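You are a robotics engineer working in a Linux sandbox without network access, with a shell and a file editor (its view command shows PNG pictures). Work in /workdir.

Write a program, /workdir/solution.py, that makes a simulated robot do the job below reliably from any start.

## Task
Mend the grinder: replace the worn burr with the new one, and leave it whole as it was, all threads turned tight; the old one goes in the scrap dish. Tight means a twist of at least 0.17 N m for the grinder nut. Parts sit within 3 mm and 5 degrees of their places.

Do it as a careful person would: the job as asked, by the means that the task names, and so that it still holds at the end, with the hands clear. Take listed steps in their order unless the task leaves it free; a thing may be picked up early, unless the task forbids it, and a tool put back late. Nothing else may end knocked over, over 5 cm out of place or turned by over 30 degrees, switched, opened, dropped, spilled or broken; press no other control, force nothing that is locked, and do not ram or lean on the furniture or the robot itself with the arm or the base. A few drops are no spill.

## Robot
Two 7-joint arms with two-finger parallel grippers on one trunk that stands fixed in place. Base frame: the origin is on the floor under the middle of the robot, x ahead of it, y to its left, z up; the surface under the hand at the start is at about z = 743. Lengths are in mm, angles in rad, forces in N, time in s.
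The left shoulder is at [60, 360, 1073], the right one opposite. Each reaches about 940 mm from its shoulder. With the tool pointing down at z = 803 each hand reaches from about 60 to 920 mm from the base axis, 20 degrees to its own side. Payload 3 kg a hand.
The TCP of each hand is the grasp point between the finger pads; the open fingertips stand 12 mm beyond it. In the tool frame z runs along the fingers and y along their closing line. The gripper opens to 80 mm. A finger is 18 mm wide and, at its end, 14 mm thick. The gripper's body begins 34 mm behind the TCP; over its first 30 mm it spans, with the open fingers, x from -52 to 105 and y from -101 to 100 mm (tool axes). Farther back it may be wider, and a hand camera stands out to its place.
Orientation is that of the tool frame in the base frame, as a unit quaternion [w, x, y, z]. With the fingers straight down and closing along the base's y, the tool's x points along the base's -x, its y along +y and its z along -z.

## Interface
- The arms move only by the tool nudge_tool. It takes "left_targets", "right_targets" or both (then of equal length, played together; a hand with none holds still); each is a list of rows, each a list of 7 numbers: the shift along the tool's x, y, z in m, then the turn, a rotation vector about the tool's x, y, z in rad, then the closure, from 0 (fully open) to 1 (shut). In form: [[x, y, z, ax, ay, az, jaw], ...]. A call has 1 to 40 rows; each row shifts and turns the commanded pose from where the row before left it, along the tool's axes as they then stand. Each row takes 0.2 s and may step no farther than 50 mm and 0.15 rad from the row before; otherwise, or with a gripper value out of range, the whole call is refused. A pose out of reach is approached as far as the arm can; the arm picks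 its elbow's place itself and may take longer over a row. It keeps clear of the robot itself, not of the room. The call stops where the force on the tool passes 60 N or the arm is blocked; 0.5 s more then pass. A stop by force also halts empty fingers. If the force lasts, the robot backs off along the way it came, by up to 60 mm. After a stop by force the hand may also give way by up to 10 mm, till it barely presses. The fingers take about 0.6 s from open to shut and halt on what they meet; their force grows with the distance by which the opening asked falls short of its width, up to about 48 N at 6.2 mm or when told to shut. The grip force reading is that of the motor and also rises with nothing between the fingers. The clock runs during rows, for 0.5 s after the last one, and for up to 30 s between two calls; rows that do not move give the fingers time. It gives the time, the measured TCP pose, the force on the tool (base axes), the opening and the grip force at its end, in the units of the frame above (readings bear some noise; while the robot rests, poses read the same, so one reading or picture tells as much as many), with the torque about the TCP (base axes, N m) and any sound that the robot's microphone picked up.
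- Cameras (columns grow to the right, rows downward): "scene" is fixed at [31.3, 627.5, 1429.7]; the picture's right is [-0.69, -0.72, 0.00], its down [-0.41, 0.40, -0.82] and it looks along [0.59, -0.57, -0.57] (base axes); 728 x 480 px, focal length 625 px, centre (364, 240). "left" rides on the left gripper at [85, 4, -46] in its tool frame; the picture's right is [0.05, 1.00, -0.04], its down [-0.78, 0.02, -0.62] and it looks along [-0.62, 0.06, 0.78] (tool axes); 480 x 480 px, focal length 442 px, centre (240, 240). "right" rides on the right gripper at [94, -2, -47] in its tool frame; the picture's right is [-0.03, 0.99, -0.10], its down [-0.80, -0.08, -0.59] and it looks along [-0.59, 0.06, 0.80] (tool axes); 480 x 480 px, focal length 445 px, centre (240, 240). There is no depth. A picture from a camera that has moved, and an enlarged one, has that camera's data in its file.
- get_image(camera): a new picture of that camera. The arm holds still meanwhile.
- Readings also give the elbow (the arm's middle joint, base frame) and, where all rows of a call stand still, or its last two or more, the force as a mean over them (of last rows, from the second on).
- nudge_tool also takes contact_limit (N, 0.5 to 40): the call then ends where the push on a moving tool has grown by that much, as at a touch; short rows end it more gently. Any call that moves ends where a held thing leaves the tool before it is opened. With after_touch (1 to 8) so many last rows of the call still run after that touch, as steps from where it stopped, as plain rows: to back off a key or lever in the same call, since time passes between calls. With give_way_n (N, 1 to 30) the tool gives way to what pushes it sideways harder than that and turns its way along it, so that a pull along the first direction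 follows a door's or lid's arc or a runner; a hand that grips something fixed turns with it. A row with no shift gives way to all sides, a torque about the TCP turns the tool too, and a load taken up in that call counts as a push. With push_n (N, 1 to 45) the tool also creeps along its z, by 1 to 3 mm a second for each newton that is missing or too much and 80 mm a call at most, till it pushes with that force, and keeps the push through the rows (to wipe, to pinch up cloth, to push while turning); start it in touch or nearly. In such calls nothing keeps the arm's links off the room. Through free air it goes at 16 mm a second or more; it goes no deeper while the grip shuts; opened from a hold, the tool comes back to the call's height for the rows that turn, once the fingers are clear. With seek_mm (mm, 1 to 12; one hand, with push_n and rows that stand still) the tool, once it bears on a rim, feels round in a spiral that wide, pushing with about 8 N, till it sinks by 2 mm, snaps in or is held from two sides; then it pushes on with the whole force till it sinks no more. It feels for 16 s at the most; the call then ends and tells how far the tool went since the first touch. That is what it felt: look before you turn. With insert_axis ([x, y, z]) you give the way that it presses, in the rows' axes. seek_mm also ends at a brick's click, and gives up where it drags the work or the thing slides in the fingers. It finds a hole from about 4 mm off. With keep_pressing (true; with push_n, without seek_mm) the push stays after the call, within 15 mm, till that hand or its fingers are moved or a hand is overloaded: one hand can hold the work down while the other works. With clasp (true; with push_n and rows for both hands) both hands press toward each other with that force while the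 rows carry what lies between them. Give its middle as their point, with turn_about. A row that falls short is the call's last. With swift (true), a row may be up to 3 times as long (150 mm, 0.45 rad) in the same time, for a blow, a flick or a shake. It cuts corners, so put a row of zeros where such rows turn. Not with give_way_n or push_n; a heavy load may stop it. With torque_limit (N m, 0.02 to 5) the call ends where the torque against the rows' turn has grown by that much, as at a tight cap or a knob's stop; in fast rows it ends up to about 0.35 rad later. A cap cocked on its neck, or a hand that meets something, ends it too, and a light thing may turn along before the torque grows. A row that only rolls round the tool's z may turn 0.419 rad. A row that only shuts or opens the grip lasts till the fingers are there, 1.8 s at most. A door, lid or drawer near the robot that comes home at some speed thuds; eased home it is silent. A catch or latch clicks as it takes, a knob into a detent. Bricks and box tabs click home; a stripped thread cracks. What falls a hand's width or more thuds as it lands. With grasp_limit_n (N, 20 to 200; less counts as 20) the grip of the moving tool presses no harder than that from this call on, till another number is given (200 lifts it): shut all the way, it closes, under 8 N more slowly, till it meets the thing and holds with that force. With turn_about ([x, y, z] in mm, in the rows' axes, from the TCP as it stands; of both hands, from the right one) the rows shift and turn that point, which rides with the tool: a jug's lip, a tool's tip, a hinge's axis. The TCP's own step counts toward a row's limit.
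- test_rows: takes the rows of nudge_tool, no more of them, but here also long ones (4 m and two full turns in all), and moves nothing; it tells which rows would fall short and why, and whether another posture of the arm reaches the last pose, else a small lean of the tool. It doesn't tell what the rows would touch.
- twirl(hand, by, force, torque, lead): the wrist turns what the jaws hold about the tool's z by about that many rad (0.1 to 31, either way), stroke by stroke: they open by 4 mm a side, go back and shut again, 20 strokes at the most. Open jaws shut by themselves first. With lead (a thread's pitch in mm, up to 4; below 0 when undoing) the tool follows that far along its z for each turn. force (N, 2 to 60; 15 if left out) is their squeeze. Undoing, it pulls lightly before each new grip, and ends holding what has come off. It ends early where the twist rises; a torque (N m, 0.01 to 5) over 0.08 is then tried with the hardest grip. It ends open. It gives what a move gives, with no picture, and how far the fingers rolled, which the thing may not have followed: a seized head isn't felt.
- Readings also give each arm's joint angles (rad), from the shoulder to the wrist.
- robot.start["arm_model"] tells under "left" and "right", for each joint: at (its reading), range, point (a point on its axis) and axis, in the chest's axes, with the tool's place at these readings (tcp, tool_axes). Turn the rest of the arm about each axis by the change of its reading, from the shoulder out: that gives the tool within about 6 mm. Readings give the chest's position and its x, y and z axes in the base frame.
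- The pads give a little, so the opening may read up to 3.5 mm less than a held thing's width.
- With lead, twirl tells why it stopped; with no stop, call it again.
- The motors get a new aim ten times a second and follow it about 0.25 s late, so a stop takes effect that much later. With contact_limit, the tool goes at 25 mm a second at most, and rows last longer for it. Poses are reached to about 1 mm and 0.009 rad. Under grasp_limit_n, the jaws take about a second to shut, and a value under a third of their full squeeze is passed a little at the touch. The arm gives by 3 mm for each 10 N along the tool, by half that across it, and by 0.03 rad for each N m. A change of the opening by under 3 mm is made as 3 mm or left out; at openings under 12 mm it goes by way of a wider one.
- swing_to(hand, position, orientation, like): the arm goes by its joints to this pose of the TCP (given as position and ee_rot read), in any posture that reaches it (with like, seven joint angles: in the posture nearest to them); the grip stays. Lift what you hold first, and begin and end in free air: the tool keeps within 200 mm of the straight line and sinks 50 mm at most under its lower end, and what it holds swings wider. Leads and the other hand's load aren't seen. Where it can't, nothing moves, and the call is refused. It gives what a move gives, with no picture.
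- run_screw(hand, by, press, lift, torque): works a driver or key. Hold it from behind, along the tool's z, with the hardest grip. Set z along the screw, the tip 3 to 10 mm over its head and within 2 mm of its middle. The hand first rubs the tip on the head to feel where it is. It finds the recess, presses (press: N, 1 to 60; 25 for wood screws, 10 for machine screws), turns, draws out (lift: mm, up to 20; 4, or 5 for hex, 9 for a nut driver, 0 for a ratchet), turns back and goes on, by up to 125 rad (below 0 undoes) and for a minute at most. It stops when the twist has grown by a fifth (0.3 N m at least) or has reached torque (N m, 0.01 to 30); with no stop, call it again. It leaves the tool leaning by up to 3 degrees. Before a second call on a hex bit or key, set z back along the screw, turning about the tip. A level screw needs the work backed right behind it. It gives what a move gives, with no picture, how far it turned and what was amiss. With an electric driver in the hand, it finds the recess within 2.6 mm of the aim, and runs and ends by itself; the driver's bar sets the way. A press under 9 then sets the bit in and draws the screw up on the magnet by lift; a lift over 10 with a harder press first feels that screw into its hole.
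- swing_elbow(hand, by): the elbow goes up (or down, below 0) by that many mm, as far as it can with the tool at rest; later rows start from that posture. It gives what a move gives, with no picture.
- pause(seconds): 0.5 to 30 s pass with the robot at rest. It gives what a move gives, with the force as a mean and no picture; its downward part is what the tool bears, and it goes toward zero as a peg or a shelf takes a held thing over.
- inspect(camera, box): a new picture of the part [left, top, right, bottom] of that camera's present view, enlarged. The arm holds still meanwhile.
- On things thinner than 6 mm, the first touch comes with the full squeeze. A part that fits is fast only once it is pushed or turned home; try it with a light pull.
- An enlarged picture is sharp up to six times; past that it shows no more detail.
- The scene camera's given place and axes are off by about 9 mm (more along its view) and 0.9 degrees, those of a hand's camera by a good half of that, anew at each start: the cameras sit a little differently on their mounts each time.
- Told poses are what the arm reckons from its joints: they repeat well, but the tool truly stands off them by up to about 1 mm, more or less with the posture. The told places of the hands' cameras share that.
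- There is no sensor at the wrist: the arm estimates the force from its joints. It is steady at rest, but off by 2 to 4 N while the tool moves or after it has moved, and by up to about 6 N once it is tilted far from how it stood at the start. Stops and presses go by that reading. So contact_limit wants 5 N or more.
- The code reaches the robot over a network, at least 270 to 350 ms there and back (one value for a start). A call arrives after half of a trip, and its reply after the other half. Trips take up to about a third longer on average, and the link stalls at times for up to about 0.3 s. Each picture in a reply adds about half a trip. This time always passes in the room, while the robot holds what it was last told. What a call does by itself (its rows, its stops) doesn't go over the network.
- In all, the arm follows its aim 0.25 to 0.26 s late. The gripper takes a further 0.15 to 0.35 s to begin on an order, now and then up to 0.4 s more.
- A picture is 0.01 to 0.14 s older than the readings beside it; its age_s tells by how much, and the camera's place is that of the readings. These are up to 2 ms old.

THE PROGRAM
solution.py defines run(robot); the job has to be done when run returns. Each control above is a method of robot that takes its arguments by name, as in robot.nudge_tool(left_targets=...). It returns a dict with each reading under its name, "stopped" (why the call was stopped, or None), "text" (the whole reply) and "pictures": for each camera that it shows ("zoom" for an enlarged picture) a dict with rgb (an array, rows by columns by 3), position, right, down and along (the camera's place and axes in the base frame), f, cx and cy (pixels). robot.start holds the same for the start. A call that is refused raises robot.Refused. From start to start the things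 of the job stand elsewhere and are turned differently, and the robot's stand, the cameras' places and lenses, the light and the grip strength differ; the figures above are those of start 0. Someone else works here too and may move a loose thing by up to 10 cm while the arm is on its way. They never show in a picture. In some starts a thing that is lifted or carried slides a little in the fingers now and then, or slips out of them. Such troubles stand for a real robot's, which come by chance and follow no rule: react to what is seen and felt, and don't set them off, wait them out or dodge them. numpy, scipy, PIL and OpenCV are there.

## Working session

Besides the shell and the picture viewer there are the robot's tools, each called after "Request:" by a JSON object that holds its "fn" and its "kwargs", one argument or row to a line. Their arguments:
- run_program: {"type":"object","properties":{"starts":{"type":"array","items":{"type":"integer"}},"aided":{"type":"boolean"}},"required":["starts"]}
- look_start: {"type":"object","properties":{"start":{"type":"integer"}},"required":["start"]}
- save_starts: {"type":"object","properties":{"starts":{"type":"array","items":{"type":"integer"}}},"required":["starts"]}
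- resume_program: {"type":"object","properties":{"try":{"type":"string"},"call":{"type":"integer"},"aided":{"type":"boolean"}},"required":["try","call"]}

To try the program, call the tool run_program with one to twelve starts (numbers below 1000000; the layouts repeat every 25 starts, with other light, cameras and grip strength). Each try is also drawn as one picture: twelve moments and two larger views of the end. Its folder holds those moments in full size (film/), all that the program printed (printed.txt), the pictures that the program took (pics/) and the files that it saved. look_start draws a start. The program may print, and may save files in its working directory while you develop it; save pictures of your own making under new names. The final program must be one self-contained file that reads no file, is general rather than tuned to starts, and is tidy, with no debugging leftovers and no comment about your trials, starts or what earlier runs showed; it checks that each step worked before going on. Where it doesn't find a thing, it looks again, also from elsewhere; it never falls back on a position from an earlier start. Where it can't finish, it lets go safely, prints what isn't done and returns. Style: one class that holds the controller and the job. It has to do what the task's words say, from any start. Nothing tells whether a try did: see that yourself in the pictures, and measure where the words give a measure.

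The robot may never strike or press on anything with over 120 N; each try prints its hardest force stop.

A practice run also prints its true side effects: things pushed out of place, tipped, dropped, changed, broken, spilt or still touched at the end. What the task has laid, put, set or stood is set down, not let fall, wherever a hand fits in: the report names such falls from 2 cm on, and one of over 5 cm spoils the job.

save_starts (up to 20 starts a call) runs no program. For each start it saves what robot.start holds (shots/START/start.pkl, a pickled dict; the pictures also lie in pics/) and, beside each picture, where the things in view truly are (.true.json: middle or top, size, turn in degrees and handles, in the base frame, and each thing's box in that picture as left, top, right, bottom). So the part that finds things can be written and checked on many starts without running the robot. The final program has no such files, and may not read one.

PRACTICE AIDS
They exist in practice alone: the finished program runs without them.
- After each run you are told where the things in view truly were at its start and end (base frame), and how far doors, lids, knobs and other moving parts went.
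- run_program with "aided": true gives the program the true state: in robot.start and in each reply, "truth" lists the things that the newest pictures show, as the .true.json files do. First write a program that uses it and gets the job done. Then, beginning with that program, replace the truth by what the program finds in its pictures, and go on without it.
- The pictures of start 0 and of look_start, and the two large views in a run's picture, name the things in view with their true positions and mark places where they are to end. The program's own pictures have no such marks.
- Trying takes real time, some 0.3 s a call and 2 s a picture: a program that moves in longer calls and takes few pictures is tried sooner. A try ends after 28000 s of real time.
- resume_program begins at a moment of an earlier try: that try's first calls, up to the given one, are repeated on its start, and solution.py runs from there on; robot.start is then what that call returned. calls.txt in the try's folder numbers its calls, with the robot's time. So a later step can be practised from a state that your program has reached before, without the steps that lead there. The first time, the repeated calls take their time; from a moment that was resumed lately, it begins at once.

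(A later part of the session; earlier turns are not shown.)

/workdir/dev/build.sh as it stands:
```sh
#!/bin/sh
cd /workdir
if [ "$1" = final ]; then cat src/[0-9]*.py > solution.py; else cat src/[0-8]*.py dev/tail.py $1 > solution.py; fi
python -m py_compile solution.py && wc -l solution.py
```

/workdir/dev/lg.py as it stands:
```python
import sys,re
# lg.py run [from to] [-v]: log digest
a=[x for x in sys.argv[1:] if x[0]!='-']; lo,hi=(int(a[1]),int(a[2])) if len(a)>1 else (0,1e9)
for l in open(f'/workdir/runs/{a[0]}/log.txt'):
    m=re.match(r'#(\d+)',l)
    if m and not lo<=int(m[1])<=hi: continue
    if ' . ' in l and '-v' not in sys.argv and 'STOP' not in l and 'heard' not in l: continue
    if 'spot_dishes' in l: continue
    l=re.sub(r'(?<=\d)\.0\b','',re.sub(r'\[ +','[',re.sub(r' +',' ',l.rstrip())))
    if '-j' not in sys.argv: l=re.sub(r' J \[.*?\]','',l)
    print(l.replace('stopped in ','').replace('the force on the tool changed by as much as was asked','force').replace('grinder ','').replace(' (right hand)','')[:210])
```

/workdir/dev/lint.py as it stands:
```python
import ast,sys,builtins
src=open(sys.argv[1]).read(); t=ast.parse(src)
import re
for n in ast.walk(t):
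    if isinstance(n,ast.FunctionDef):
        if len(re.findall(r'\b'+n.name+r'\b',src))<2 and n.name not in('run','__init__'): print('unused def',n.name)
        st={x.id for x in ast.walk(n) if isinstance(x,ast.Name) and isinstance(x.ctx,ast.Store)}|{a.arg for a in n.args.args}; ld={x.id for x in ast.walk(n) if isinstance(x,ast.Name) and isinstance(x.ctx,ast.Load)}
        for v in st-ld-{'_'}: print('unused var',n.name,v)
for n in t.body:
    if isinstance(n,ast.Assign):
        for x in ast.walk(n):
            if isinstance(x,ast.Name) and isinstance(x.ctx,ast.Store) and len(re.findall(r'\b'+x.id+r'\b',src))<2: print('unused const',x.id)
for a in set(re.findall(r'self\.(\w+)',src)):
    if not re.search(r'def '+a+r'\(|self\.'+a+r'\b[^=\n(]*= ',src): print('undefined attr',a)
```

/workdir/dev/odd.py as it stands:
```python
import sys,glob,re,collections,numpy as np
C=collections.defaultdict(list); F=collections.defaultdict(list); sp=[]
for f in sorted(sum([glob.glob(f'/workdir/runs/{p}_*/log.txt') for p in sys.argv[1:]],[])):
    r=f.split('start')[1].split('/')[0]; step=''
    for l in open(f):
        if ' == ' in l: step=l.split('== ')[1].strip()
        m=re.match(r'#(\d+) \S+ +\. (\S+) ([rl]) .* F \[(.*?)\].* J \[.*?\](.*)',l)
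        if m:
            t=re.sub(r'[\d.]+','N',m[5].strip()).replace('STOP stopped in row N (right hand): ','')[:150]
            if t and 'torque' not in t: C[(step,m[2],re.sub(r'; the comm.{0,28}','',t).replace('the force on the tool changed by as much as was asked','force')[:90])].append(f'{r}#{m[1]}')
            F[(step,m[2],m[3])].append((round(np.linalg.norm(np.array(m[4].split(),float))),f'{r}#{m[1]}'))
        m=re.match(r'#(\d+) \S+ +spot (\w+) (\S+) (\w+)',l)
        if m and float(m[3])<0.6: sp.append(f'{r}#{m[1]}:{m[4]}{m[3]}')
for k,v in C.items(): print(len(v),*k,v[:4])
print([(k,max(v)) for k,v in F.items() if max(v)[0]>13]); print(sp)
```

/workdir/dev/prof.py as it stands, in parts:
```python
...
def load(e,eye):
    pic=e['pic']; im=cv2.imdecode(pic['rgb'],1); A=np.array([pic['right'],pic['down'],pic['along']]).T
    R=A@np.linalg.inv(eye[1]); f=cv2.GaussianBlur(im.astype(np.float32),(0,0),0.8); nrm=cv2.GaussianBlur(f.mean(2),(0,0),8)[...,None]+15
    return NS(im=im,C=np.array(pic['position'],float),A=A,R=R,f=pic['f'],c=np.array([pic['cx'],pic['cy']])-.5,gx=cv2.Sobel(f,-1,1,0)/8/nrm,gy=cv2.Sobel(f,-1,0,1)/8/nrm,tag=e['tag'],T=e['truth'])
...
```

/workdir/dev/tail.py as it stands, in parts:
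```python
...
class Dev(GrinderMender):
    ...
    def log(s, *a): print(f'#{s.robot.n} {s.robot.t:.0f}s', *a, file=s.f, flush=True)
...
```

Request:
{"fn": "run_program", "kwargs": {
  "starts": [105,112,0,1,9,14,15,23],
  "aided": true
}}

```text
start 105: the program ran to its end; ended at 972 s after 407 calls; force stops 0; side effects: none; picture: runs/043_start105/film.png
truly, at the start (base frame, mm): grinder foot middle [433.0, 46.0, 815.0], turned -160.0 degrees; burr middle [427.0, 172.0, 753.0], turned -108.0 degrees; grinder barrel middle [433.0, 46.0, 804.0], turned -160.0 degrees; grinder head middle [433.0, 46.0, 862.0], turned -160.0 degrees; grinder nut middle [433.0, 46.0, 891.0], turned 86.0 degrees; mill scrap top [581.0, 90.0, 744.0], turned -50.0 degrees; spares dish middle [417.0, 159.0, 746.0], turned -68.0 degrees; scrap dish middle [581.0, 90.0, 746.0], turned -50.0 degrees
truly, at the end (base frame, mm): grinder foot middle [434.0, 45.0, 815.0], turned -159.0 degrees; burr middle [434.0, 44.0, 768.0], turned -159.0 degrees; grinder barrel middle [434.0, 44.0, 804.0], turned -147.0 degrees; grinder head middle [434.0, 45.0, 862.0], turned -136.0 degrees; grinder nut middle [434.0, 45.0, 889.0], turned -94.0 degrees; worn burr middle [581.0, 90.0, 753.0], turned -152.0 degrees; mill scrap top [580.0, 91.0, 744.0], turned -50.0 degrees; spares dish middle [416.0, 159.0, 746.0], turned -68.0 degrees; scrap dish middle [580.0, 91.0, 746.0], turned -50.0 degrees
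Trying again: the head slipped out of the fingers.
Trying again: the barrel slipped out of the fingers.
The grinder is mended.

start 112: the program ran to its end; ended at 1112 s after 445 calls; force stops 0; side effects: none; picture: runs/043_start112/film.png
truly, at the start (base frame, mm): grinder foot middle [513.0, 28.0, 818.0], turned -41.0 degrees; burr middle [336.0, 95.0, 751.0], turned -8.0 degrees; grinder barrel middle [513.0, 28.0, 806.0], turned -41.0 degrees; grinder head middle [513.0, 28.0, 868.0], turned -41.0 degrees; grinder nut middle [513.0, 28.0, 897.0], turned -41.0 degrees; mill scrap top [521.0, 143.0, 742.0], turned -74.0 degrees; scrap dish middle [521.0, 143.0, 744.0], turned -74.0 degrees; spares dish middle [347.0, 82.0, 744.0], turned -67.0 degrees
truly, at the end (base frame, mm): grinder foot middle [514.0, 26.0, 818.0], turned -40.0 degrees; grinder barrel middle [513.0, 26.0, 806.0], turned -27.0 degrees; grinder head middle [514.0, 26.0, 868.0], turned -27.0 degrees; grinder nut middle [514.0, 26.0, 897.0], turned -18.0 degrees; worn burr middle [522.0, 146.0, 751.0], turned -146.0 degrees; mill scrap top [521.0, 143.0, 742.0], turned -74.0 degrees; scrap dish middle [521.0, 143.0, 744.0], turned -74.0 degrees; spares dish middle [347.0, 82.0, 744.0], turned -67.0 degrees; grinder leaflet middle [825.0, 114.0, 874.0], turned -78.0 degrees
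Trying again: the nut slipped out of the fingers.
Trying again: the barrel slipped out of the fingers.
Trying again: the right arm was stopped: stopped in row 35 (right hand): the force on the tool changed by as much as was asked; the commanded pose now lies on the row's line, as far along as the tool got.
Trying again: the head slipped out of the fingers.
The grinder is mended.

start 0: the program ran to its end; ended at 927 s after 405 calls; force stops 0; side effects: none; picture: runs/043_start0/film.png
truly, at the start (base frame, mm): grinder foot middle [401.0, 61.0, 821.0], turned -144.0 degrees; burr middle [390.0, 204.0, 756.0], turned -31.0 degrees; grinder barrel middle [401.0, 61.0, 810.0], turned -144.0 degrees; grinder head middle [401.0, 61.0, 870.0], turned -144.0 degrees; grinder nut middle [401.0, 62.0, 899.0], turned -78.0 degrees; mill scrap top [549.0, 132.0, 747.0], turned -172.0 degrees; box leaflet middle [923.0, -259.0, 880.0], turned -80.0 degrees; scrap dish middle [549.0, 132.0, 749.0], turned -172.0 degrees; spares dish middle [388.0, 219.0, 749.0], turned -82.0 degrees; grinder leaflet middle [848.0, 169.0, 880.0], turned -80.0 degrees
truly, at the end (base frame, mm): grinder foot middle [401.0, 61.0, 821.0], turned -144.0 degrees; grinder barrel middle [403.0, 60.0, 809.0], turned -133.0 degrees; grinder head middle [402.0, 60.0, 870.0], turned -128.0 degrees; grinder nut middle [401.0, 61.0, 898.0], turned -143.0 degrees; worn burr middle [555.0, 134.0, 756.0], turned -110.0 degrees; mill scrap top [549.0, 132.0, 747.0], turned -172.0 degrees; scrap dish middle [549.0, 132.0, 749.0], turned -172.0 degrees; spares dish middle [388.0, 219.0, 749.0], turned -82.0 degrees
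Trying again: the head slipped out of the fingers.
Trying again: the worn burr slipped out of the fingers.
The grinder is mended.

start 1: the program ran to its end; ended at 940 s after 413 calls; force stops 0; side effects: none; picture: runs/043_start1/film.png
truly, at the start (base frame, mm): grinder foot middle [500.0, -80.0, 819.0], turned -54.0 degrees; burr middle [501.0, 41.0, 757.0], turned 162.0 degrees; grinder barrel middle [500.0, -80.0, 808.0], turned -54.0 degrees; grinder head middle [500.0, -80.0, 866.0], turned -54.0 degrees; grinder nut middle [500.0, -80.0, 894.0], turned -55.0 degrees; mill scrap top [688.0, 22.0, 748.0], turned 73.0 degrees; spares dish middle [523.0, 45.0, 750.0], turned -94.0 degrees; scrap dish middle [688.0, 22.0, 750.0], turned 73.0 degrees
truly, at the end (base frame, mm): grinder foot middle [502.0, -84.0, 819.0], turned 19.0 degrees; burr middle [502.0, -84.0, 772.0], turned 102.0 degrees; grinder barrel middle [503.0, -85.0, 808.0], turned -59.0 degrees; grinder head middle [502.0, -84.0, 866.0], turned -45.0 degrees; grinder nut middle [502.0, -84.0, 893.0], turned -26.0 degrees; worn burr middle [690.0, 20.0, 757.0], turned -145.0 degrees; mill scrap top [689.0, 22.0, 748.0], turned 73.0 degrees; spares dish middle [523.0, 45.0, 750.0], turned -94.0 degrees; scrap dish middle [689.0, 22.0, 750.0], turned 73.0 degrees
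Trying again: the nut slipped out of the fingers.
Trying again: the new burr is not where it was.
Trying again: the new burr slipped out of the fingers.
The grinder is mended.

start 9: the program ran to its end; ended at 855 s after 347 calls; force stops 0; side effects: none; picture: runs/043_start9/film.png
truly, at the start (base frame, mm): grinder foot middle [658.0, -89.0, 814.0], turned -34.0 degrees; burr middle [565.0, 49.0, 749.0], turned -24.0 degrees; grinder barrel middle [658.0, -89.0, 802.0], turned -34.0 degrees; grinder head middle [658.0, -89.0, 862.0], turned -34.0 degrees; grinder nut middle [658.0, -89.0, 891.0], turned -34.0 degrees; mill scrap top [773.0, 24.0, 740.0], turned -73.0 degrees; spares dish middle [570.0, 35.0, 742.0], turned -69.0 degrees
truly, at the end (base frame, mm): grinder foot middle [657.0, -90.0, 814.0], turned -33.0 degrees; grinder barrel middle [656.0, -90.0, 802.0], turned -6.0 degrees; grinder head middle [657.0, -90.0, 862.0], turned -18.0 degrees; grinder nut middle [657.0, -90.0, 890.0], turned -56.0 degrees; worn burr middle [775.0, 23.0, 749.0], turned -18.0 degrees; mill scrap top [773.0, 24.0, 740.0], turned -73.0 degrees; spares dish middle [570.0, 35.0, 742.0], turned -69.0 degrees; scrap dish middle [773.0, 24.0, 742.0], turned -73.0 degrees
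Trying again: the barrel slipped out of the fingers.
The grinder is mended.

start 14: the program ran to its end; ended at 1034 s after 400 calls; force stops 0; side effects: none; picture: runs/043_start14/film.png
truly, at the start (base frame, mm): grinder foot middle [713.0, -97.0, 811.0], turned -3.0 degrees; burr middle [525.0, -7.0, 746.0], turned -18.0 degrees; grinder barrel middle [713.0, -97.0, 799.0], turned -3.0 degrees; grinder head middle [713.0, -97.0, 859.0], turned -3.0 degrees; grinder nut middle [713.0, -97.0, 887.0], turned -3.0 degrees; mill scrap top [699.0, 134.0, 737.0], turned -19.0 degrees; scrap dish middle [699.0, 134.0, 739.0], turned -19.0 degrees; spares dish middle [544.0, -27.0, 739.0], turned -36.0 degrees
truly, at the end (base frame, mm): grinder foot middle [714.0, -101.0, 811.0], turned -4.0 degrees; burr middle [715.0, -102.0, 762.0], turned 127.0 degrees; grinder barrel middle [716.0, -102.0, 799.0], turned 0.0 degrees; grinder head middle [715.0, -101.0, 859.0], turned 3.0 degrees; grinder nut middle [714.0, -101.0, 887.0], turned 0.0 degrees; worn burr middle [695.0, 130.0, 746.0], turned -24.0 degrees; mill scrap top [699.0, 134.0, 737.0], turned -19.0 degrees; spares dish middle [544.0, -27.0, 739.0], turned -36.0 degrees
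Trying again: the barrel slipped out of the fingers.
Trying again: the new burr slipped out of the fingers.
The grinder is mended.

start 15: the program ran to its end; ended at 848 s after 373 calls; force stops 0; side effects: none; picture: runs/043_start15/film.png
truly, at the start (base frame, mm): grinder foot middle [579.0, 74.0, 820.0], turned -83.0 degrees; burr middle [460.0, 78.0, 753.0], turned -166.0 degrees; grinder barrel middle [579.0, 74.0, 808.0], turned -83.0 degrees; grinder head middle [579.0, 74.0, 870.0], turned -83.0 degrees; grinder nut middle [579.0, 74.0, 899.0], turned -83.0 degrees; mill scrap top [685.0, 120.0, 744.0], turned -66.0 degrees; spares dish middle [467.0, 96.0, 746.0], turned -36.0 degrees
truly, at the end (base frame, mm): grinder foot middle [583.0, 72.0, 820.0], turned -83.0 degrees; grinder barrel middle [585.0, 71.0, 808.0], turned -74.0 degrees; grinder head middle [584.0, 71.0, 870.0], turned -74.0 degrees; grinder nut middle [583.0, 72.0, 899.0], turned -74.0 degrees; worn burr middle [685.0, 123.0, 753.0], turned -73.0 degrees; mill scrap top [685.0, 120.0, 744.0], turned -66.0 degrees; spares dish middle [467.0, 96.0, 746.0], turned -36.0 degrees; scrap dish middle [685.0, 120.0, 746.0], turned -66.0 degrees
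Trying again: the head slipped out of the fingers.
Trying again: the barrel slipped out of the fingers.
The grinder is mended.

start 23: the program ran to its end; ended at 1009 s after 434 calls; force stops 0; side effects: none; picture: runs/043_start23/film.png
truly, at the start (base frame, mm): grinder foot middle [458.0, -43.0, 828.0], turned -161.0 degrees; burr middle [395.0, 99.0, 762.0], turned -57.0 degrees; grinder barrel middle [458.0, -43.0, 816.0], turned -161.0 degrees; grinder head middle [458.0, -43.0, 876.0], turned -161.0 degrees; grinder nut middle [458.0, -43.0, 904.0], turned -161.0 degrees; mill scrap top [632.0, 58.0, 753.0], turned -11.0 degrees; scrap dish middle [632.0, 58.0, 755.0], turned -11.0 degrees; grinder leaflet middle [848.0, 60.0, 875.0], turned -80.0 degrees; spares dish middle [419.0, 106.0, 755.0], turned -62.0 degrees
truly, at the end (base frame, mm): grinder foot middle [459.0, -46.0, 828.0], turned -161.0 degrees; grinder barrel middle [459.0, -48.0, 816.0], turned -153.0 degrees; grinder head middle [459.0, -47.0, 876.0], turned -155.0 degrees; grinder nut middle [459.0, -46.0, 904.0], turned 180.0 degrees; worn burr middle [631.0, 57.0, 762.0], turned -177.0 degrees; mill scrap top [632.0, 58.0, 753.0], turned -11.0 degrees; spares dish middle [419.0, 106.0, 755.0], turned -62.0 degrees; scrap dish middle [632.0, 58.0, 755.0], turned -11.0 degrees
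Trying again: the worn burr slipped out of the fingers.
Trying again: the head slipped out of the fingers.
Trying again: the nut is not where it was.
The grinder is mended.
```

```bash
cd /workdir && python dev/odd.py 043 | cut -c1-200; python dev/lg.py 043_start112 | grep -B14 -A6 "arm was stopped" | head -30 | cut -c1-170; echo; python dev/lg.py 043_start1 | grep -E "TRUE foot|twist|DROP|==" | tail -42 | cut -c1-90
```

```text
6 lay_aside nut creep>dropping force; the ['0#100', '105#97', '112#131', '15#97']
4 put_on new burr creep>dropping force; the ['0#238', '112#250', '15#212', '23#221']
3 put_on barrel creep>dropping force; the ['0#258', '105#258', '112#294']
4 lay_aside head creep>dropping force; the ['1#156', '105#143', '112#149', '23#123']
2 scrap worn burr creep>dropping force; the ['1#200', '112#220']
3 put_on nut creep>dropping force; the ['1#331', '105#311', '23#350']
1 lay_aside head go>dropping the held thing left the tool ['105#118']
3 lay_aside barrel creep>dropping force; the ['105#185', '112#191', '14#167']
2 put_on head creep>dropping force; the ['105#279', '9#238']
1 lay_aside nut go>dropping the held thing left the tool ['112#101']
1 put_on barrel go>dropping force; the ['112#260']
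[(('lay_aside nut', 'steady>dropping', 'l'), (28, '105#60')), (('put_on nut', 'steady>dropping', 'l'), (28, '105#298'))]
['0#121:foot0.49', '1#214:foot0.59', '1#221:new0.18', '1#226:foot0.59', '105#162:foot0.3', '112#168:foot0.38', '112#268:barrel0.12', '112#317:foot0.41', '112#334:foot0.58', '14#144:foot0.37', '14#227:
#251 655s TRUE burr [513, 29, 768] tilt 0 yaw 4
#252 657s slide_on ->
#252 657s put_on new burr -> False
#252 657s == put_on new burr
#253 657s spot True 0.83 foot [513.7 29.2 817.9] tilt 0 err [-0.3 0.2 -0.1] truetilt 0 | new burr [513.1 28.7 768.5] tilt 0 err [0.1 -0.3 0.5] truetilt 0
#253 657s find new burr -> new burr [513.1 28.7 768.5] tilt 0 err [0.1 -0.3 0.5] truetilt 0
#253 657s put_on new burr -> True
#253 657s == put_on barrel
#254 657s spot True 0.82 foot [513.8 29.1 817.9] tilt 0 err [-0.2 0.1 -0.1] truetilt 0 | new burr [513.1 28.6 768.6] tilt 0 err [0.1 -0.4 0.6] truetilt 0
#254 657s find_stack ->
#257 662s spot True 0.77 barrel [579.5 -369.8 785] tilt 0 err [-0.5 0.2 -1] truetilt 0
#257 662s find barrel -> barrel [579.5 -369.8 785] tilt 0 err [-0.5 0.2 -1] truetilt 0
#260 672s TRUE barrel [617, -446, 786] tilt 0 yaw -76
#260 672s . go>dropping r 40 [544 -415.1 107.2] [64 19] e [0 0 0] F [-1.1 -1.1 1.8] Tz -0.31 op 71.8 STOP row 35: force; the
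#260 672s !! pick barrel LookupError("the right arm was stopped: row 35: force; the commanded pose now lies on the row's line, as far along as the tool got")
#260 672s !! put_on barrel LookupError("the right arm was stopped: row 35: force; the commanded pose now lies on the row's line, as far along as the tool got")
#261 674s TRUE barrel [622, -448, 786] tilt 0 yaw -76
#262 679s recover ->
#262 679s == put_on barrel
#265 684s spot True 0.64 foot [513 29.2 817.9] tilt 0 err [-1 0.2 -0.1] truetilt 0 | new burr [512 29.4 768.6] tilt 0 err [-1 0.4 0.6] truetilt 0
#265 684s find_stack ->
#268 688s spot False 0.12 barrel [579.5 -369.8 785] tilt 0 err [-42.5 78.2 -1] truetilt 0

#211 505s == put_on new burr
#223 531s == put_on new burr
#240 562s DROP ('new burr', 'feel_down', 0.7)
#244 572s == put_on new burr
#255 590s == put_on barrel
#277 651s TRUE foot [501, -83, 819] tilt 0 yaw 20
#280 656s == put_on barrel
#281 656s == put_on head
#300 690s == put_on head
#301 690s == put_on nut
#335 764s twist False left 24.2 -153 20
#337 769s twist False left 24.6 127 20
#339 775s twist False left 24.1 46 20
#341 780s twist False left 24.2 -34 20
#343 785s twist False left 24.9 -114 20
#345 790s twist False left 24.2 166 20
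#347 795s twist False left 23.7 85 20
#349 800s twist False left 23.6 5 20
#351 805s twist False left 23.7 -75 20
#353 810s twist False left 23.4 -155 20
#355 815s twist False left 23.5 125 20
#357 820s twist False left 23.4 44 20
#359 824s twist False left 24.2 -36 20
#361 830s twist False left 23.6 -116 20
#363 835s twist False left 23.6 164 20
#365 840s twist False left 23 83 20
#367 844s twist True left 23.3 45 20
#369 849s twist False left 23 -36 20
#371 854s twist False left 23.3 -116 20
#373 859s twist False left 23.5 164 20
#375 864s twist False left 23.1 83 19
#377 870s twist False left 23.3 3 19
#379 874s twist False left 23.5 -78 19
#381 880s twist False left 23.4 -158 19
#383 884s twist False left 23.8 122 19
#385 889s twist True left 24.2 56 19
#387 894s twist True left 23.6 0 19
#389 899s twist True left 24.1 -25 19
#391 903s twist True left 23.7 -25 19
#393 908s twist True left 22.9 -26 19
#400 921s == put_on nut
#401 921s == scrap worn burr
```

```bash
cd /workdir && python dev/lg.py 043_start1 238 281 -v | grep -v "spot " | cut -c1-150
```

```text
#238 558s . grip>dropping r 1 [531.5 42.8 21.1] [151 50] e [-0.5 -0.2 -0.3] F [0.8 2 0.4] Tz 0.43 op 35.5
#238 558s pick new burr -> True
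#240 562s TRUE burr [503, -82, 931] tilt 0 yaw 104
#240 562s . go>dropping r 14 [503.8 -82.5 196] [92 50] e [0.3 -0.4 -0.5] F [1.3 2 0.8] Tz 0.23 op 35.5
#240 562s DROP ('new burr', 'feel_down', 0.7)
#241 566s TRUE burr [503, -82, 772] tilt 0 yaw 104
#242 568s !! slide_on LookupError('the new burr slipped out of the fingers')
#242 568s !! put_on new burr LookupError('the new burr slipped out of the fingers')
#243 569s . grip>dropping r 1 [503.6 -81.8 162.7] [92 50] e [0 0 0] F [-0.2 1.2 1.4] Tz 0.15 op 39.7
#244 572s . creep>dropping r 13 [504.2 -111.2 197.4] [92 50] e [-0.4 -0.5 0.2] F [0.3 1.4 1.1] Tz 0.1 op 39.7
#244 572s recover ->
#244 572s == put_on new burr
#247 578s . go>dropping r 17 [551.3 -73.1 409.4] [212 60] e [-0.3 -0.2 -0.2] F [-0.1 2.6 0] Tz 0.13 op 79.7
#250 582s . go>dropping r 8 [506.8 -87.5 203.2] [164 80] e [-0.1 0.3 0.4] F [0.9 1 1.4] Tz 0.01 op 79.7
#251 585s . go>dropping r 12 [495.5 -90.6 150.6] [152 85] e [-0.2 0.9 -0.5] F [-0.3 1.8 0.8] Tz -0.07 op 79.7
#254 590s . go>dropping r 17 [515.7 -84.5 151.6] [272 85] e [0.7 -0.2 0.6] F [0.8 1.3 2.2] Tz -0.22 op 79.7
#255 590s confirm new burr -> new burr [503.8 -82.5 772.5] tilt 0 err [0.8 -0.5 0.5] truetilt 0
#255 590s hunt new burr ->
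#255 590s find new burr -> new burr [503.8 -82.5 772.5] tilt 0 err [0.8 -0.5 0.5] truetilt 0
#255 590s put_on new burr -> True
#255 590s == put_on barrel
#256 590s find_stack ->
#258 595s . go>dropping r 2 [547 -97.9 192] [272 85] e [-0.4 0.5 -0.7] F [-0.4 -0.9 1.3] Tz -0.22 op 79.7
#259 604s . go>dropping r 40 [705.7 -166.8 239.7] [272 85] e [-0.5 0.8 -0.3] F [0 0.1 0.1] Tz -0.16 op 79.7
#260 605s . go>dropping r 2 [713.4 -169.9 243] [272 85] e [-0.9 1.3 -0.7] F [-0.1 1.2 0.8] Tz -0.02 op 79.7
#261 605s find barrel -> barrel [699.9 -131.1 788.2] tilt 0 err [0.9 -0.1 -0.8] truetilt 0
#262 605s not in reach right [699.9 -131.1 795.1] [94.7 10]
#264 614s . go>dropping r 33 [561 -240.9 228.2] [95 10] e [0.5 -1.3 1.3] F [1.6 4 1.5] Tz 0.41 op 68.8
#265 623s . go>dropping r 40 [684 -209.7 89.3] [95 10] e [0.2 0.4 -0.4] F [-0.1 0.8 2.1] Tz 0.12 op 68.8
#266 625s . go>dropping r 7 [705.6 -204.5 64.8] [95 10] e [-0.3 0.3 -0.2] F [1.6 4.1 3.7] Tz 0.35 op 68.8
#268 627s . go>dropping r 2 [704 -182.7 60.7] [95 10] e [0.5 -0.7 -0.2] F [1.8 3.7 1.8] Tz 0.32 op 68.8
#270 632s . creep>dropping r 14 [699.9 -131 52.2] [95 10] e [0.5 0 0.3] F [1.5 2.7 1.1] Tz 0.22 op 68.8
#271 633s . grip>dropping r 1 [699.9 -131 51.9] [95 10] e [0.5 0 -0] F [1.3 3 2] Tz 0.2 op 49.6
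#271 633s pick barrel -> True
#273 637s TRUE barrel [503, -83, 993] tilt 0 yaw -56
#273 637s . go>dropping r 13 [504.1 -83.1 255.6] [92 10] e [0.5 -0.7 -0.2] F [1 2.2 0.5] Tz 0.37 op 49.6
#274 642s TRUE barrel [503, -82, 916] tilt 0 yaw -56
#274 642s . creep>dropping r 21 [504.3 -82.3 179.1] [92 10] e [0.7 0.2 0.3] F [0.8 3.4 1.1] Tz 0.46 op 49.6
#275 647s TRUE barrel [503, -82, 849] tilt 0 yaw -56
#275 647s . creep>dropping r 18 [503.8 -82.3 112.1] [92 10] e [0.2 0.1 0.4] F [1.7 3.7 1.3] Tz 0.45 op 49.6
#276 650s TRUE barrel [503, -82, 808] tilt 0 yaw -56
#276 650s . creep>dropping r 12 [504 -82.6 70.9] [92 10] e [0.4 -0.1 1.6] F [-0.3 3.9 5] Tz 0.4 op 49.6
#277 651s TRUE foot [501, -83, 819] tilt 0 yaw 20
#277 651s TRUE burr [500, -83, 772] tilt 0 yaw 104
#277 651s TRUE barrel [500, -83, 808] tilt 0 yaw -57
#277 651s . grip>dropping r 1 [503.9 -82.5 69.9] [92 10] e [0.3 -0 0.6] F [2.2 2.9 3.8] Tz 0.59 op 56.6
#278 652s . go>dropping r 2 [504 -82.6 69.2] [92 10] e [0.4 -0.1 -0.1] F [1.5 2.8 0] Tz 0.47 op 56.6
#279 654s . grip>dropping r 1 [503.9 -82.5 69.3] [92 10] e [0.1 0 0] F [1.6 2.9 0.3] Tz 0.48 op 68.5
#280 656s . go>dropping r 6 [506 -156.6 82.8] [92 10] e [-0.4 -0.3 0.5] F [0.2 2.9 1.7] Tz 0.27 op 68.5
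#280 656s slide_on ->
#280 656s put_on barrel -> False
#280 656s == put_on barrel
#281 656s find barrel -> barrel [501.5 -83.4 808.3] tilt 0 err [0.5 -0.4 0.3] truetilt 0
#281 656s put_on barrel -> True
#281 656s == put_on head
```

```bash
cd /workdir && python dev/lg.py 043_start1 0 212 | grep -E "TRUE|==|DROP" | cut -c1-80 | awk '/==/{print;delete s;next} {k=$4 $5; sub(/\[.*/,"",k); if(!(k in s))print; s[k]=1}'; python dev/lg.py 043_start1 40 125 -v | grep -E "work_nut|steady" | cut -c1-130 | head -60
```

```text
#0 0s == prepare new burr
#46 82s == lay_aside nut
#88 229s TRUE nut [501, -81, 902] tilt 0 yaw -84
#89 230s DROP ('nut', 'lift_off', 0.9)
#98 247s == lay_aside nut
#126 306s TRUE nut [501, -81, 902] tilt 0 yaw -7
#140 340s == lay_aside nut
#141 340s == lay_aside head
#151 356s TRUE head [503, -83, 944] tilt 0 yaw -52
#158 380s == lay_aside head
#159 380s == lay_aside barrel
#170 406s TRUE barrel [504, -84, 993] tilt 2 yaw -51
#179 430s == lay_aside barrel
#180 430s == scrap worn burr
#194 459s TRUE worn burr [504, -84, 931] tilt 0 yaw -14
#202 488s == scrap worn burr
#211 505s == put_on new burr
#60 119s . steady>dropping l 10 [501.2 -80.9 71.3] [-115 8] e [0.3 -0.2 -0.5] F [-2.6 5.3 25.4] Tz -0.18 op 49.6
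#60 119s steady ->
#67 133s . work_nut>dropping r 5 [501.2 -81.5 159.4] [285 90] e [-0.1 -0.5 -3.4] F [2.7 4 -7.5] Tz 0 op 21.1
#68 138s . work_nut>dropping r 11 [501.4 -81.6 159.9] [285 90] e [0.1 -0.6 -3.1] F [1.2 0.5 -6.3] Tz -0.01 op 20.8
#69 142s . work_nut>dropping r 11 [501.3 -81.5 159.9] [285 90] e [-0 -0.5 -3.3] F [1.6 3.2 -6.3] Tz 0.11 op 21.1
#70 147s . work_nut>dropping r 11 [501.5 -81.9 159.8] [285 90] e [0.2 -0.9 -3.6] F [3.6 0.9 -5.4] Tz -0.14 op 21.4
#71 152s . work_nut>dropping r 11 [501.6 -81.8 159.9] [285 90] e [0.3 -0.8 -3.7] F [1 1.1 -5.1] Tz -0.06 op 21.1
#72 156s . work_nut>dropping r 11 [501.3 -81.6 160.7] [285 90] e [-0 -0.6 -3.1] F [3.3 0.8 -6.6] Tz 0.16 op 20.8
#73 161s . work_nut>dropping r 11 [501.4 -81.8 160.6] [285 90] e [0.1 -0.8 -3.8] F [3.5 1.1 -7.2] Tz 0.13 op 21.1
#74 166s . work_nut>dropping r 11 [501.4 -81.7 161.2] [285 90] e [0.1 -0.7 -3.4] F [3.4 -0.5 -6.9] Tz 0.04 op 21.4
#75 170s . work_nut>dropping r 11 [501.1 -81.4 161.2] [285 90] e [-0.2 -0.4 -3.6] F [-0.8 3.6 -8.3] Tz -0.08 op 21.4
#76 175s . work_nut>dropping r 11 [501.1 -81.5 161.3] [285 90] e [-0.2 -0.5 -3.7] F [3.3 1.6 -9.3] Tz -0.25 op 20.8
#77 179s . work_nut>dropping r 11 [501.2 -81.8 161.7] [285 90] e [-0.1 -0.8 -3.5] F [3.4 0.8 -7.2] Tz 0.01 op 21.1
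#78 184s . work_nut>dropping r 11 [501.4 -81.5 161.8] [285 90] e [0.1 -0.5 -3.6] F [3.8 1.2 -7.1] Tz -0.05 op 21.4
#79 188s . work_nut>dropping r 11 [501.5 -81.8 161.9] [285 90] e [0.2 -0.8 -3.7] F [3.4 1.7 -6.7] Tz 0.05 op 21.4
#80 192s . work_nut>dropping r 11 [501.3 -81.5 162.5] [285 90] e [-0 -0.5 -3.3] F [2.9 1.8 -7.7] Tz -0.13 op 21.1
#81 197s . work_nut>dropping r 11 [501.5 -81.9 162.6] [285 90] e [0.2 -0.9 -3.4] F [2.1 -0.4 -6.1] Tz -0.09 op 20.8
#82 202s . work_nut>dropping r 11 [501.6 -81.6 162.9] [285 90] e [0.3 -0.6 -3.3] F [0.7 0.1 -8.9] Tz 0 op 21.4
#83 206s . work_nut>dropping r 11 [501.4 -81.5 163.8] [285 90] e [0.1 -0.5 -3] F [2.2 1.5 -6.2] Tz -0.15 op 21.4
#84 211s . work_nut>dropping r 11 [501.8 -82.1 163.9] [285 90] e [0.5 -1.1 -3.1] F [2.1 1.9 -5.4] Tz -0.13 op 21.1
#85 216s . work_nut>dropping r 11 [501.7 -82.2 164] [285 90] e [0.4 -1.2 -3.2] F [1.9 2.1 -6.2] Tz -0.09 op 20.8
#86 220s . work_nut>dropping r 11 [501.9 -82 164.2] [285 90] e [0.6 -1 -3.2] F [0 -1 -6.8] Tz -0.15 op 21.1
#87 224s . work_nut>dropping r 11 [501.5 -81.6 163.9] [285 90] e [0.2 -0.6 -3.3] F [3.4 2.1 -6.3] Tz 0.12 op 21.4
#88 229s . work_nut>dropping r 11 [501.3 -81.2 167] [285 90] e [-0 -0.2 -0.4] F [0 -1 -0.8] Tz -0.1 op 21.1
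#89 230s . work_nut>dropping r 2 [501.9 -82 171] [285 90] e [0.6 -1 -0.4] F [0.5 -0.7 0] Tz -0.23 op 21.1
#119 292s . steady>dropping l 10 [502.9 -83.1 72.2] [-115 8] e [0.7 -0.7 0.5] F [-1.4 6.1 23.3] Tz -0.35 op 49.9
#119 292s steady ->
```

```bash
cd /workdir && python - <<'E'
import glob,pickle,re
out=[]
for f in sorted(glob.glob('runs/0[34]*/log.txt')):
    L=open(f).read(); tw=re.findall(r'twist (\w+) left (\S+) (\S+) (\S+)',L)
    if not tw: continue
    try: st=pickle.load(open(f[:-7]+'state.pkl','rb'))['start']
    except Exception as e: continue
    T={t['name']:t for t in st['truth']}
    if 'grinder foot' not in T: continue
    y0=T['grinder foot']['yaw']; n0=(T['grinder nut']['yaw']-y0+180)%360-180
    w=lambda a:(a+180)%360-180
    out.append((f[5:8]+'/'+f.split('start')[1].split('/')[0],round(n0),round(w(float(tw[0][3])-y0)),round(w(float(tw[-1][3])-float(tw[0][3]))),round(w(float(tw[-1][2])-float(tw[-1][3])))))
print(len(out),'runs; (run, nut-foot at start, foot turned before tightening, during, nut-foot at end)')
print([o for o in out if abs(o[2])>6 or abs(o[3])>4])
print(sorted(o[4] for o in out))
print([o for o in out if int(o[0].split('/')[1])%25==1])
E
```

```text
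20 runs; (run, nut-foot at start, foot turned before tightening, during, nut-foot at end)
[('043/1', -1, 74, -1, -45)]
[-45, -45, -39, -38, -32, -23, -23, -19, -9, 1, 4, 9, 12, 19, 21, 22, 43, 47, 65, 66]
[('043/1', -1, 74, -1, -45)]
```

```bash
cd /workdir && python - <<'E'
import glob,pickle,re,json
w=lambda a:(a+180)%360-180
Y={}
for s in range(25):
    for f in glob.glob(f'shots/{s}/pics/*.true.json'):
        d=json.load(open(f)); d=d if isinstance(d,list) else d.get('things',[])
        for t in d:
            if t['name'] in('grinder foot','grinder barrel','grinder head'): Y[s]=t['yaw']
odd=[];n=0
for f in sorted(glob.glob('runs/0[34]*/log.txt')):
    L=open(f).read(); tw=re.findall(r'twist (\w+) left (\S+) (\S+) (\S+)',L)
    if not tw: continue
    s=int(f.split('start')[1].split('/')[0]); rel=[float(t[2])-float(t[3]) for t in tw]; n+=1
    a,b=round(w(float(tw[0][3])-Y.get(s%25,999))),round(w(float(tw[-1][3])-float(tw[0][3])))
    if abs(a)>6 or abs(b)>4: odd.append((f[5:8],s,a,b))
    if f[5:8] in('036','039','043'): print(f[5:8],s,'end',round(w(rel[-1])),'n',len(tw),'last strokes',*[f"{round(w(rel[i-1]-rel[i]))}{tw[i][0][0]}" for i in range(len(tw)-7,len(tw))])
print(n,odd)
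E
```

```text
036 100 end -7 n 36 last strokes 80F 81F 40T 9T 2T 2T 11T
036 101 end 5 n 30 last strokes 82F 81F 30T 2T -1T 1T 11T
036 74 end 19 n 36 last strokes 80F 80F 17T 4T -10T 10T 0T
036 79 end 35 n 33 last strokes 80F 62F 8T 0T 0T 0T 0F
036 81 end -58 n 32 last strokes 80F 80F 51T 7T 20T 0T 0T
036 85 end 40 n 35 last strokes 81F 81F 32T 5T 15T 22T 0T
036 86 end -29 n 32 last strokes 80F 80F 31T -13T 0T 3T 18T
036 87 end 19 n 34 last strokes 81F 80F 69T 50T 10T 0T 7T
036 91 end -24 n 35 last strokes 79F 80F 40T 0T 6T 0T 0T
036 95 end -24 n 33 last strokes 80F 81F 47T 0T 4T 3T 5T
036 96 end -3 n 26 last strokes 81F 80F 79T 6T 6T 3T 4T
036 97 end -10 n 32 last strokes 80F 80F 23T 16T 0T 0T 1F
039 11 end -45 n 32 last strokes 80F 81F 22T -1T -12T 26T 9T
039 13 end 12 n 27 last strokes 80F 81F 50T 18T 0T 23T 0T
039 16 end -32 n 35 last strokes 81F 79F 5T 5T 17T 5T 4T
039 17 end 22 n 27 last strokes 80F 80F 64T 17T 1T 14T 0T
039 18 end -9 n 33 last strokes 80F 80F 66T 11T 5T 14T 2T
039 19 end 66 n 35 last strokes 80F 80F 78T 19T 5T 5T 0T
039 20 end -39 n 33 last strokes 81F 80F 32T 24T 8T 5T 2T
039 22 end 19 n 32 last strokes 80F 64F 27T 0T 0T 3T 0F
039 24 end 47 n 34 last strokes 81F 79F 79T 28T 0T 2T -2T
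039 4 end 43 n 32 last strokes 80F 80F 16T 6T -4T 1T 5T
039 7 end -23 n 32 last strokes 80F 80F 25T 12T 6T 2T 3T
043 0 end 1 n 36 last strokes 81F 80F 48T 2T -1T 1T 5T
043 1 end -45 n 30 last strokes 80F 80F 66T 56T 25T 0T 1T
043 105 end 65 n 37 last strokes 21F 0T 0F 0T 0T 0T 0F
043 112 end 21 n 34 last strokes 80F 80F 64T 8T 2T 4T 7T
043 14 end 4 n 32 last strokes 80F 81F 76T 12T 3T 0T 0T
043 15 end 9 n 29 last strokes 80F 58F 4T 4T 5T 0T 0T
043 23 end -19 n 31 last strokes 80F 81F 30T 3T 1T -1T 2T
043 9 end -23 n 27 last strokes 81F 81F 35T 0T 0T 1T 1T
79 [('033', 15, 3, -5), ('035', 74, -15, 0), ('043', 1, 74, -1)]
```

```bash
cd /workdir && for r in runs/0[234]*_start{1,26,51,76,101}; do [ -f $r/log.txt ] && awk -v r=$r '/ unscrew/{print r, n" strokes", first, second; exit} /work_nut/{n++; if(n==1){match($0,/Tz [^ ]+/); first=substr($0,RSTART,RLENGTH)}; if(n==2){match($0,/Tz [^ ]+/); second=substr($0,RSTART,RLENGTH)}}' $r/log.txt; done; python dev/lg.py 043_start1 88 128 -v | grep -v "spot " | grep -E "TRUE|work_nut|DROP|confirm|grip|creep" | cut -c1-140
```

```text
runs/029_start1 23 strokes Tz 0.0 Tz -0.02
runs/033_start1 23 strokes Tz -0.05 Tz -0.01
runs/043_start1 23 strokes Tz 0.0 Tz -0.01
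runs/031_start51  strokes  
runs/035_start76  strokes  
runs/036_start101  strokes  
#88 229s TRUE nut [501, -81, 902] tilt 0 yaw -84
#88 229s . work_nut>dropping r 11 [501.3 -81.2 167] [285 90] e [-0 -0.2 -0.4] F [0 -1 -0.8] Tz -0.1 op 21.1
#89 230s TRUE nut [501, -82, 906] tilt 0 yaw -84
#89 230s . work_nut>dropping r 2 [501.9 -82 171] [285 90] e [0.6 -1 -0.4] F [0.5 -0.7 0] Tz -0.23 op 21.1
#89 230s DROP ('nut', 'lift_off', 0.9)
#90 232s TRUE nut [501, -81, 899] tilt 0 yaw -84
#92 234s . grip>dropping r 1 [501.4 -81.3 195.1] [285 90] e [-0.2 0 0.2] F [1 0.8 -0.6] Tz -0.29 op 40
#93 238s . creep>dropping r 13 [501.4 -81.2 239.6] [285 90] e [-0.2 0 -0.3] F [0.3 0.1 0.6] Tz -0.18 op 40
#94 239s . grip>dropping l 1 [500.3 -80.5 61.6] [-115 8] e [-0.6 0.2 -10.2] F [3.4 -0.3 2.3] Tz -0.16 op 57.6
#95 241s . grip>dropping l 1 [500.3 -80.4 61.6] [-115 8] e [0 0.1 0] F [3.3 -0.3 2.3] Tz -0.17 op 79.7
#108 261s confirm nut -> nut [501.6 -82 899.4] tilt 0 err [0.6 -1 0.4] truetilt 0
#117 288s . creep>dropping l 14 [502.9 -82.4 71.8] [-115 8] e [0.7 -0 0.1] F [3.3 0.6 2.3] Tz -0.32 op 79.7
#118 290s . grip>dropping l 1 [502.6 -82.7 72.3] [-115 8] e [0.4 -0.3 0.6] F [3.5 0 1.9] Tz -0.34 op 49.9
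#124 302s . creep>dropping r 9 [501.7 -82.2 163.6] [205 90] e [-0.6 0.2 -0.4] F [0 1.4 1.9] Tz 0.07 op 34.9
#125 304s . grip>dropping r 1 [502.3 -82.3 164.2] [205 90] e [-0 0.1 0.2] F [0.5 -2.2 1.7] Tz -0.06 op 20.8
#126 306s TRUE nut [501, -81, 902] tilt 0 yaw -7
#126 306s . work_nut>dropping r 5 [502 -81.8 166.8] [285 90] e [-0.3 0.6 -0.6] F [0.5 -0.1 0.1] Tz -0.1 op 20.8
#127 307s TRUE nut [501, -82, 906] tilt 0 yaw -7
#127 307s . work_nut>dropping r 2 [502 -82.3 171.5] [285 90] e [-0.3 0.1 0.1] F [-0.1 0.5 0.8] Tz 0.01 op 20.8
#128 308s TRUE nut [501, -82, 931] tilt 0 yaw -7
```

```bash
cd /workdir && dev/build.sh final && python dev/lint.py solution.py; awk 'length>120{print FILENAME": "FNR}' solution.py; rm -rf data/src_v7; cp -r src data/src_v7; cp solution.py data/solution_v7.py
```

```text
1518 solution.py
```

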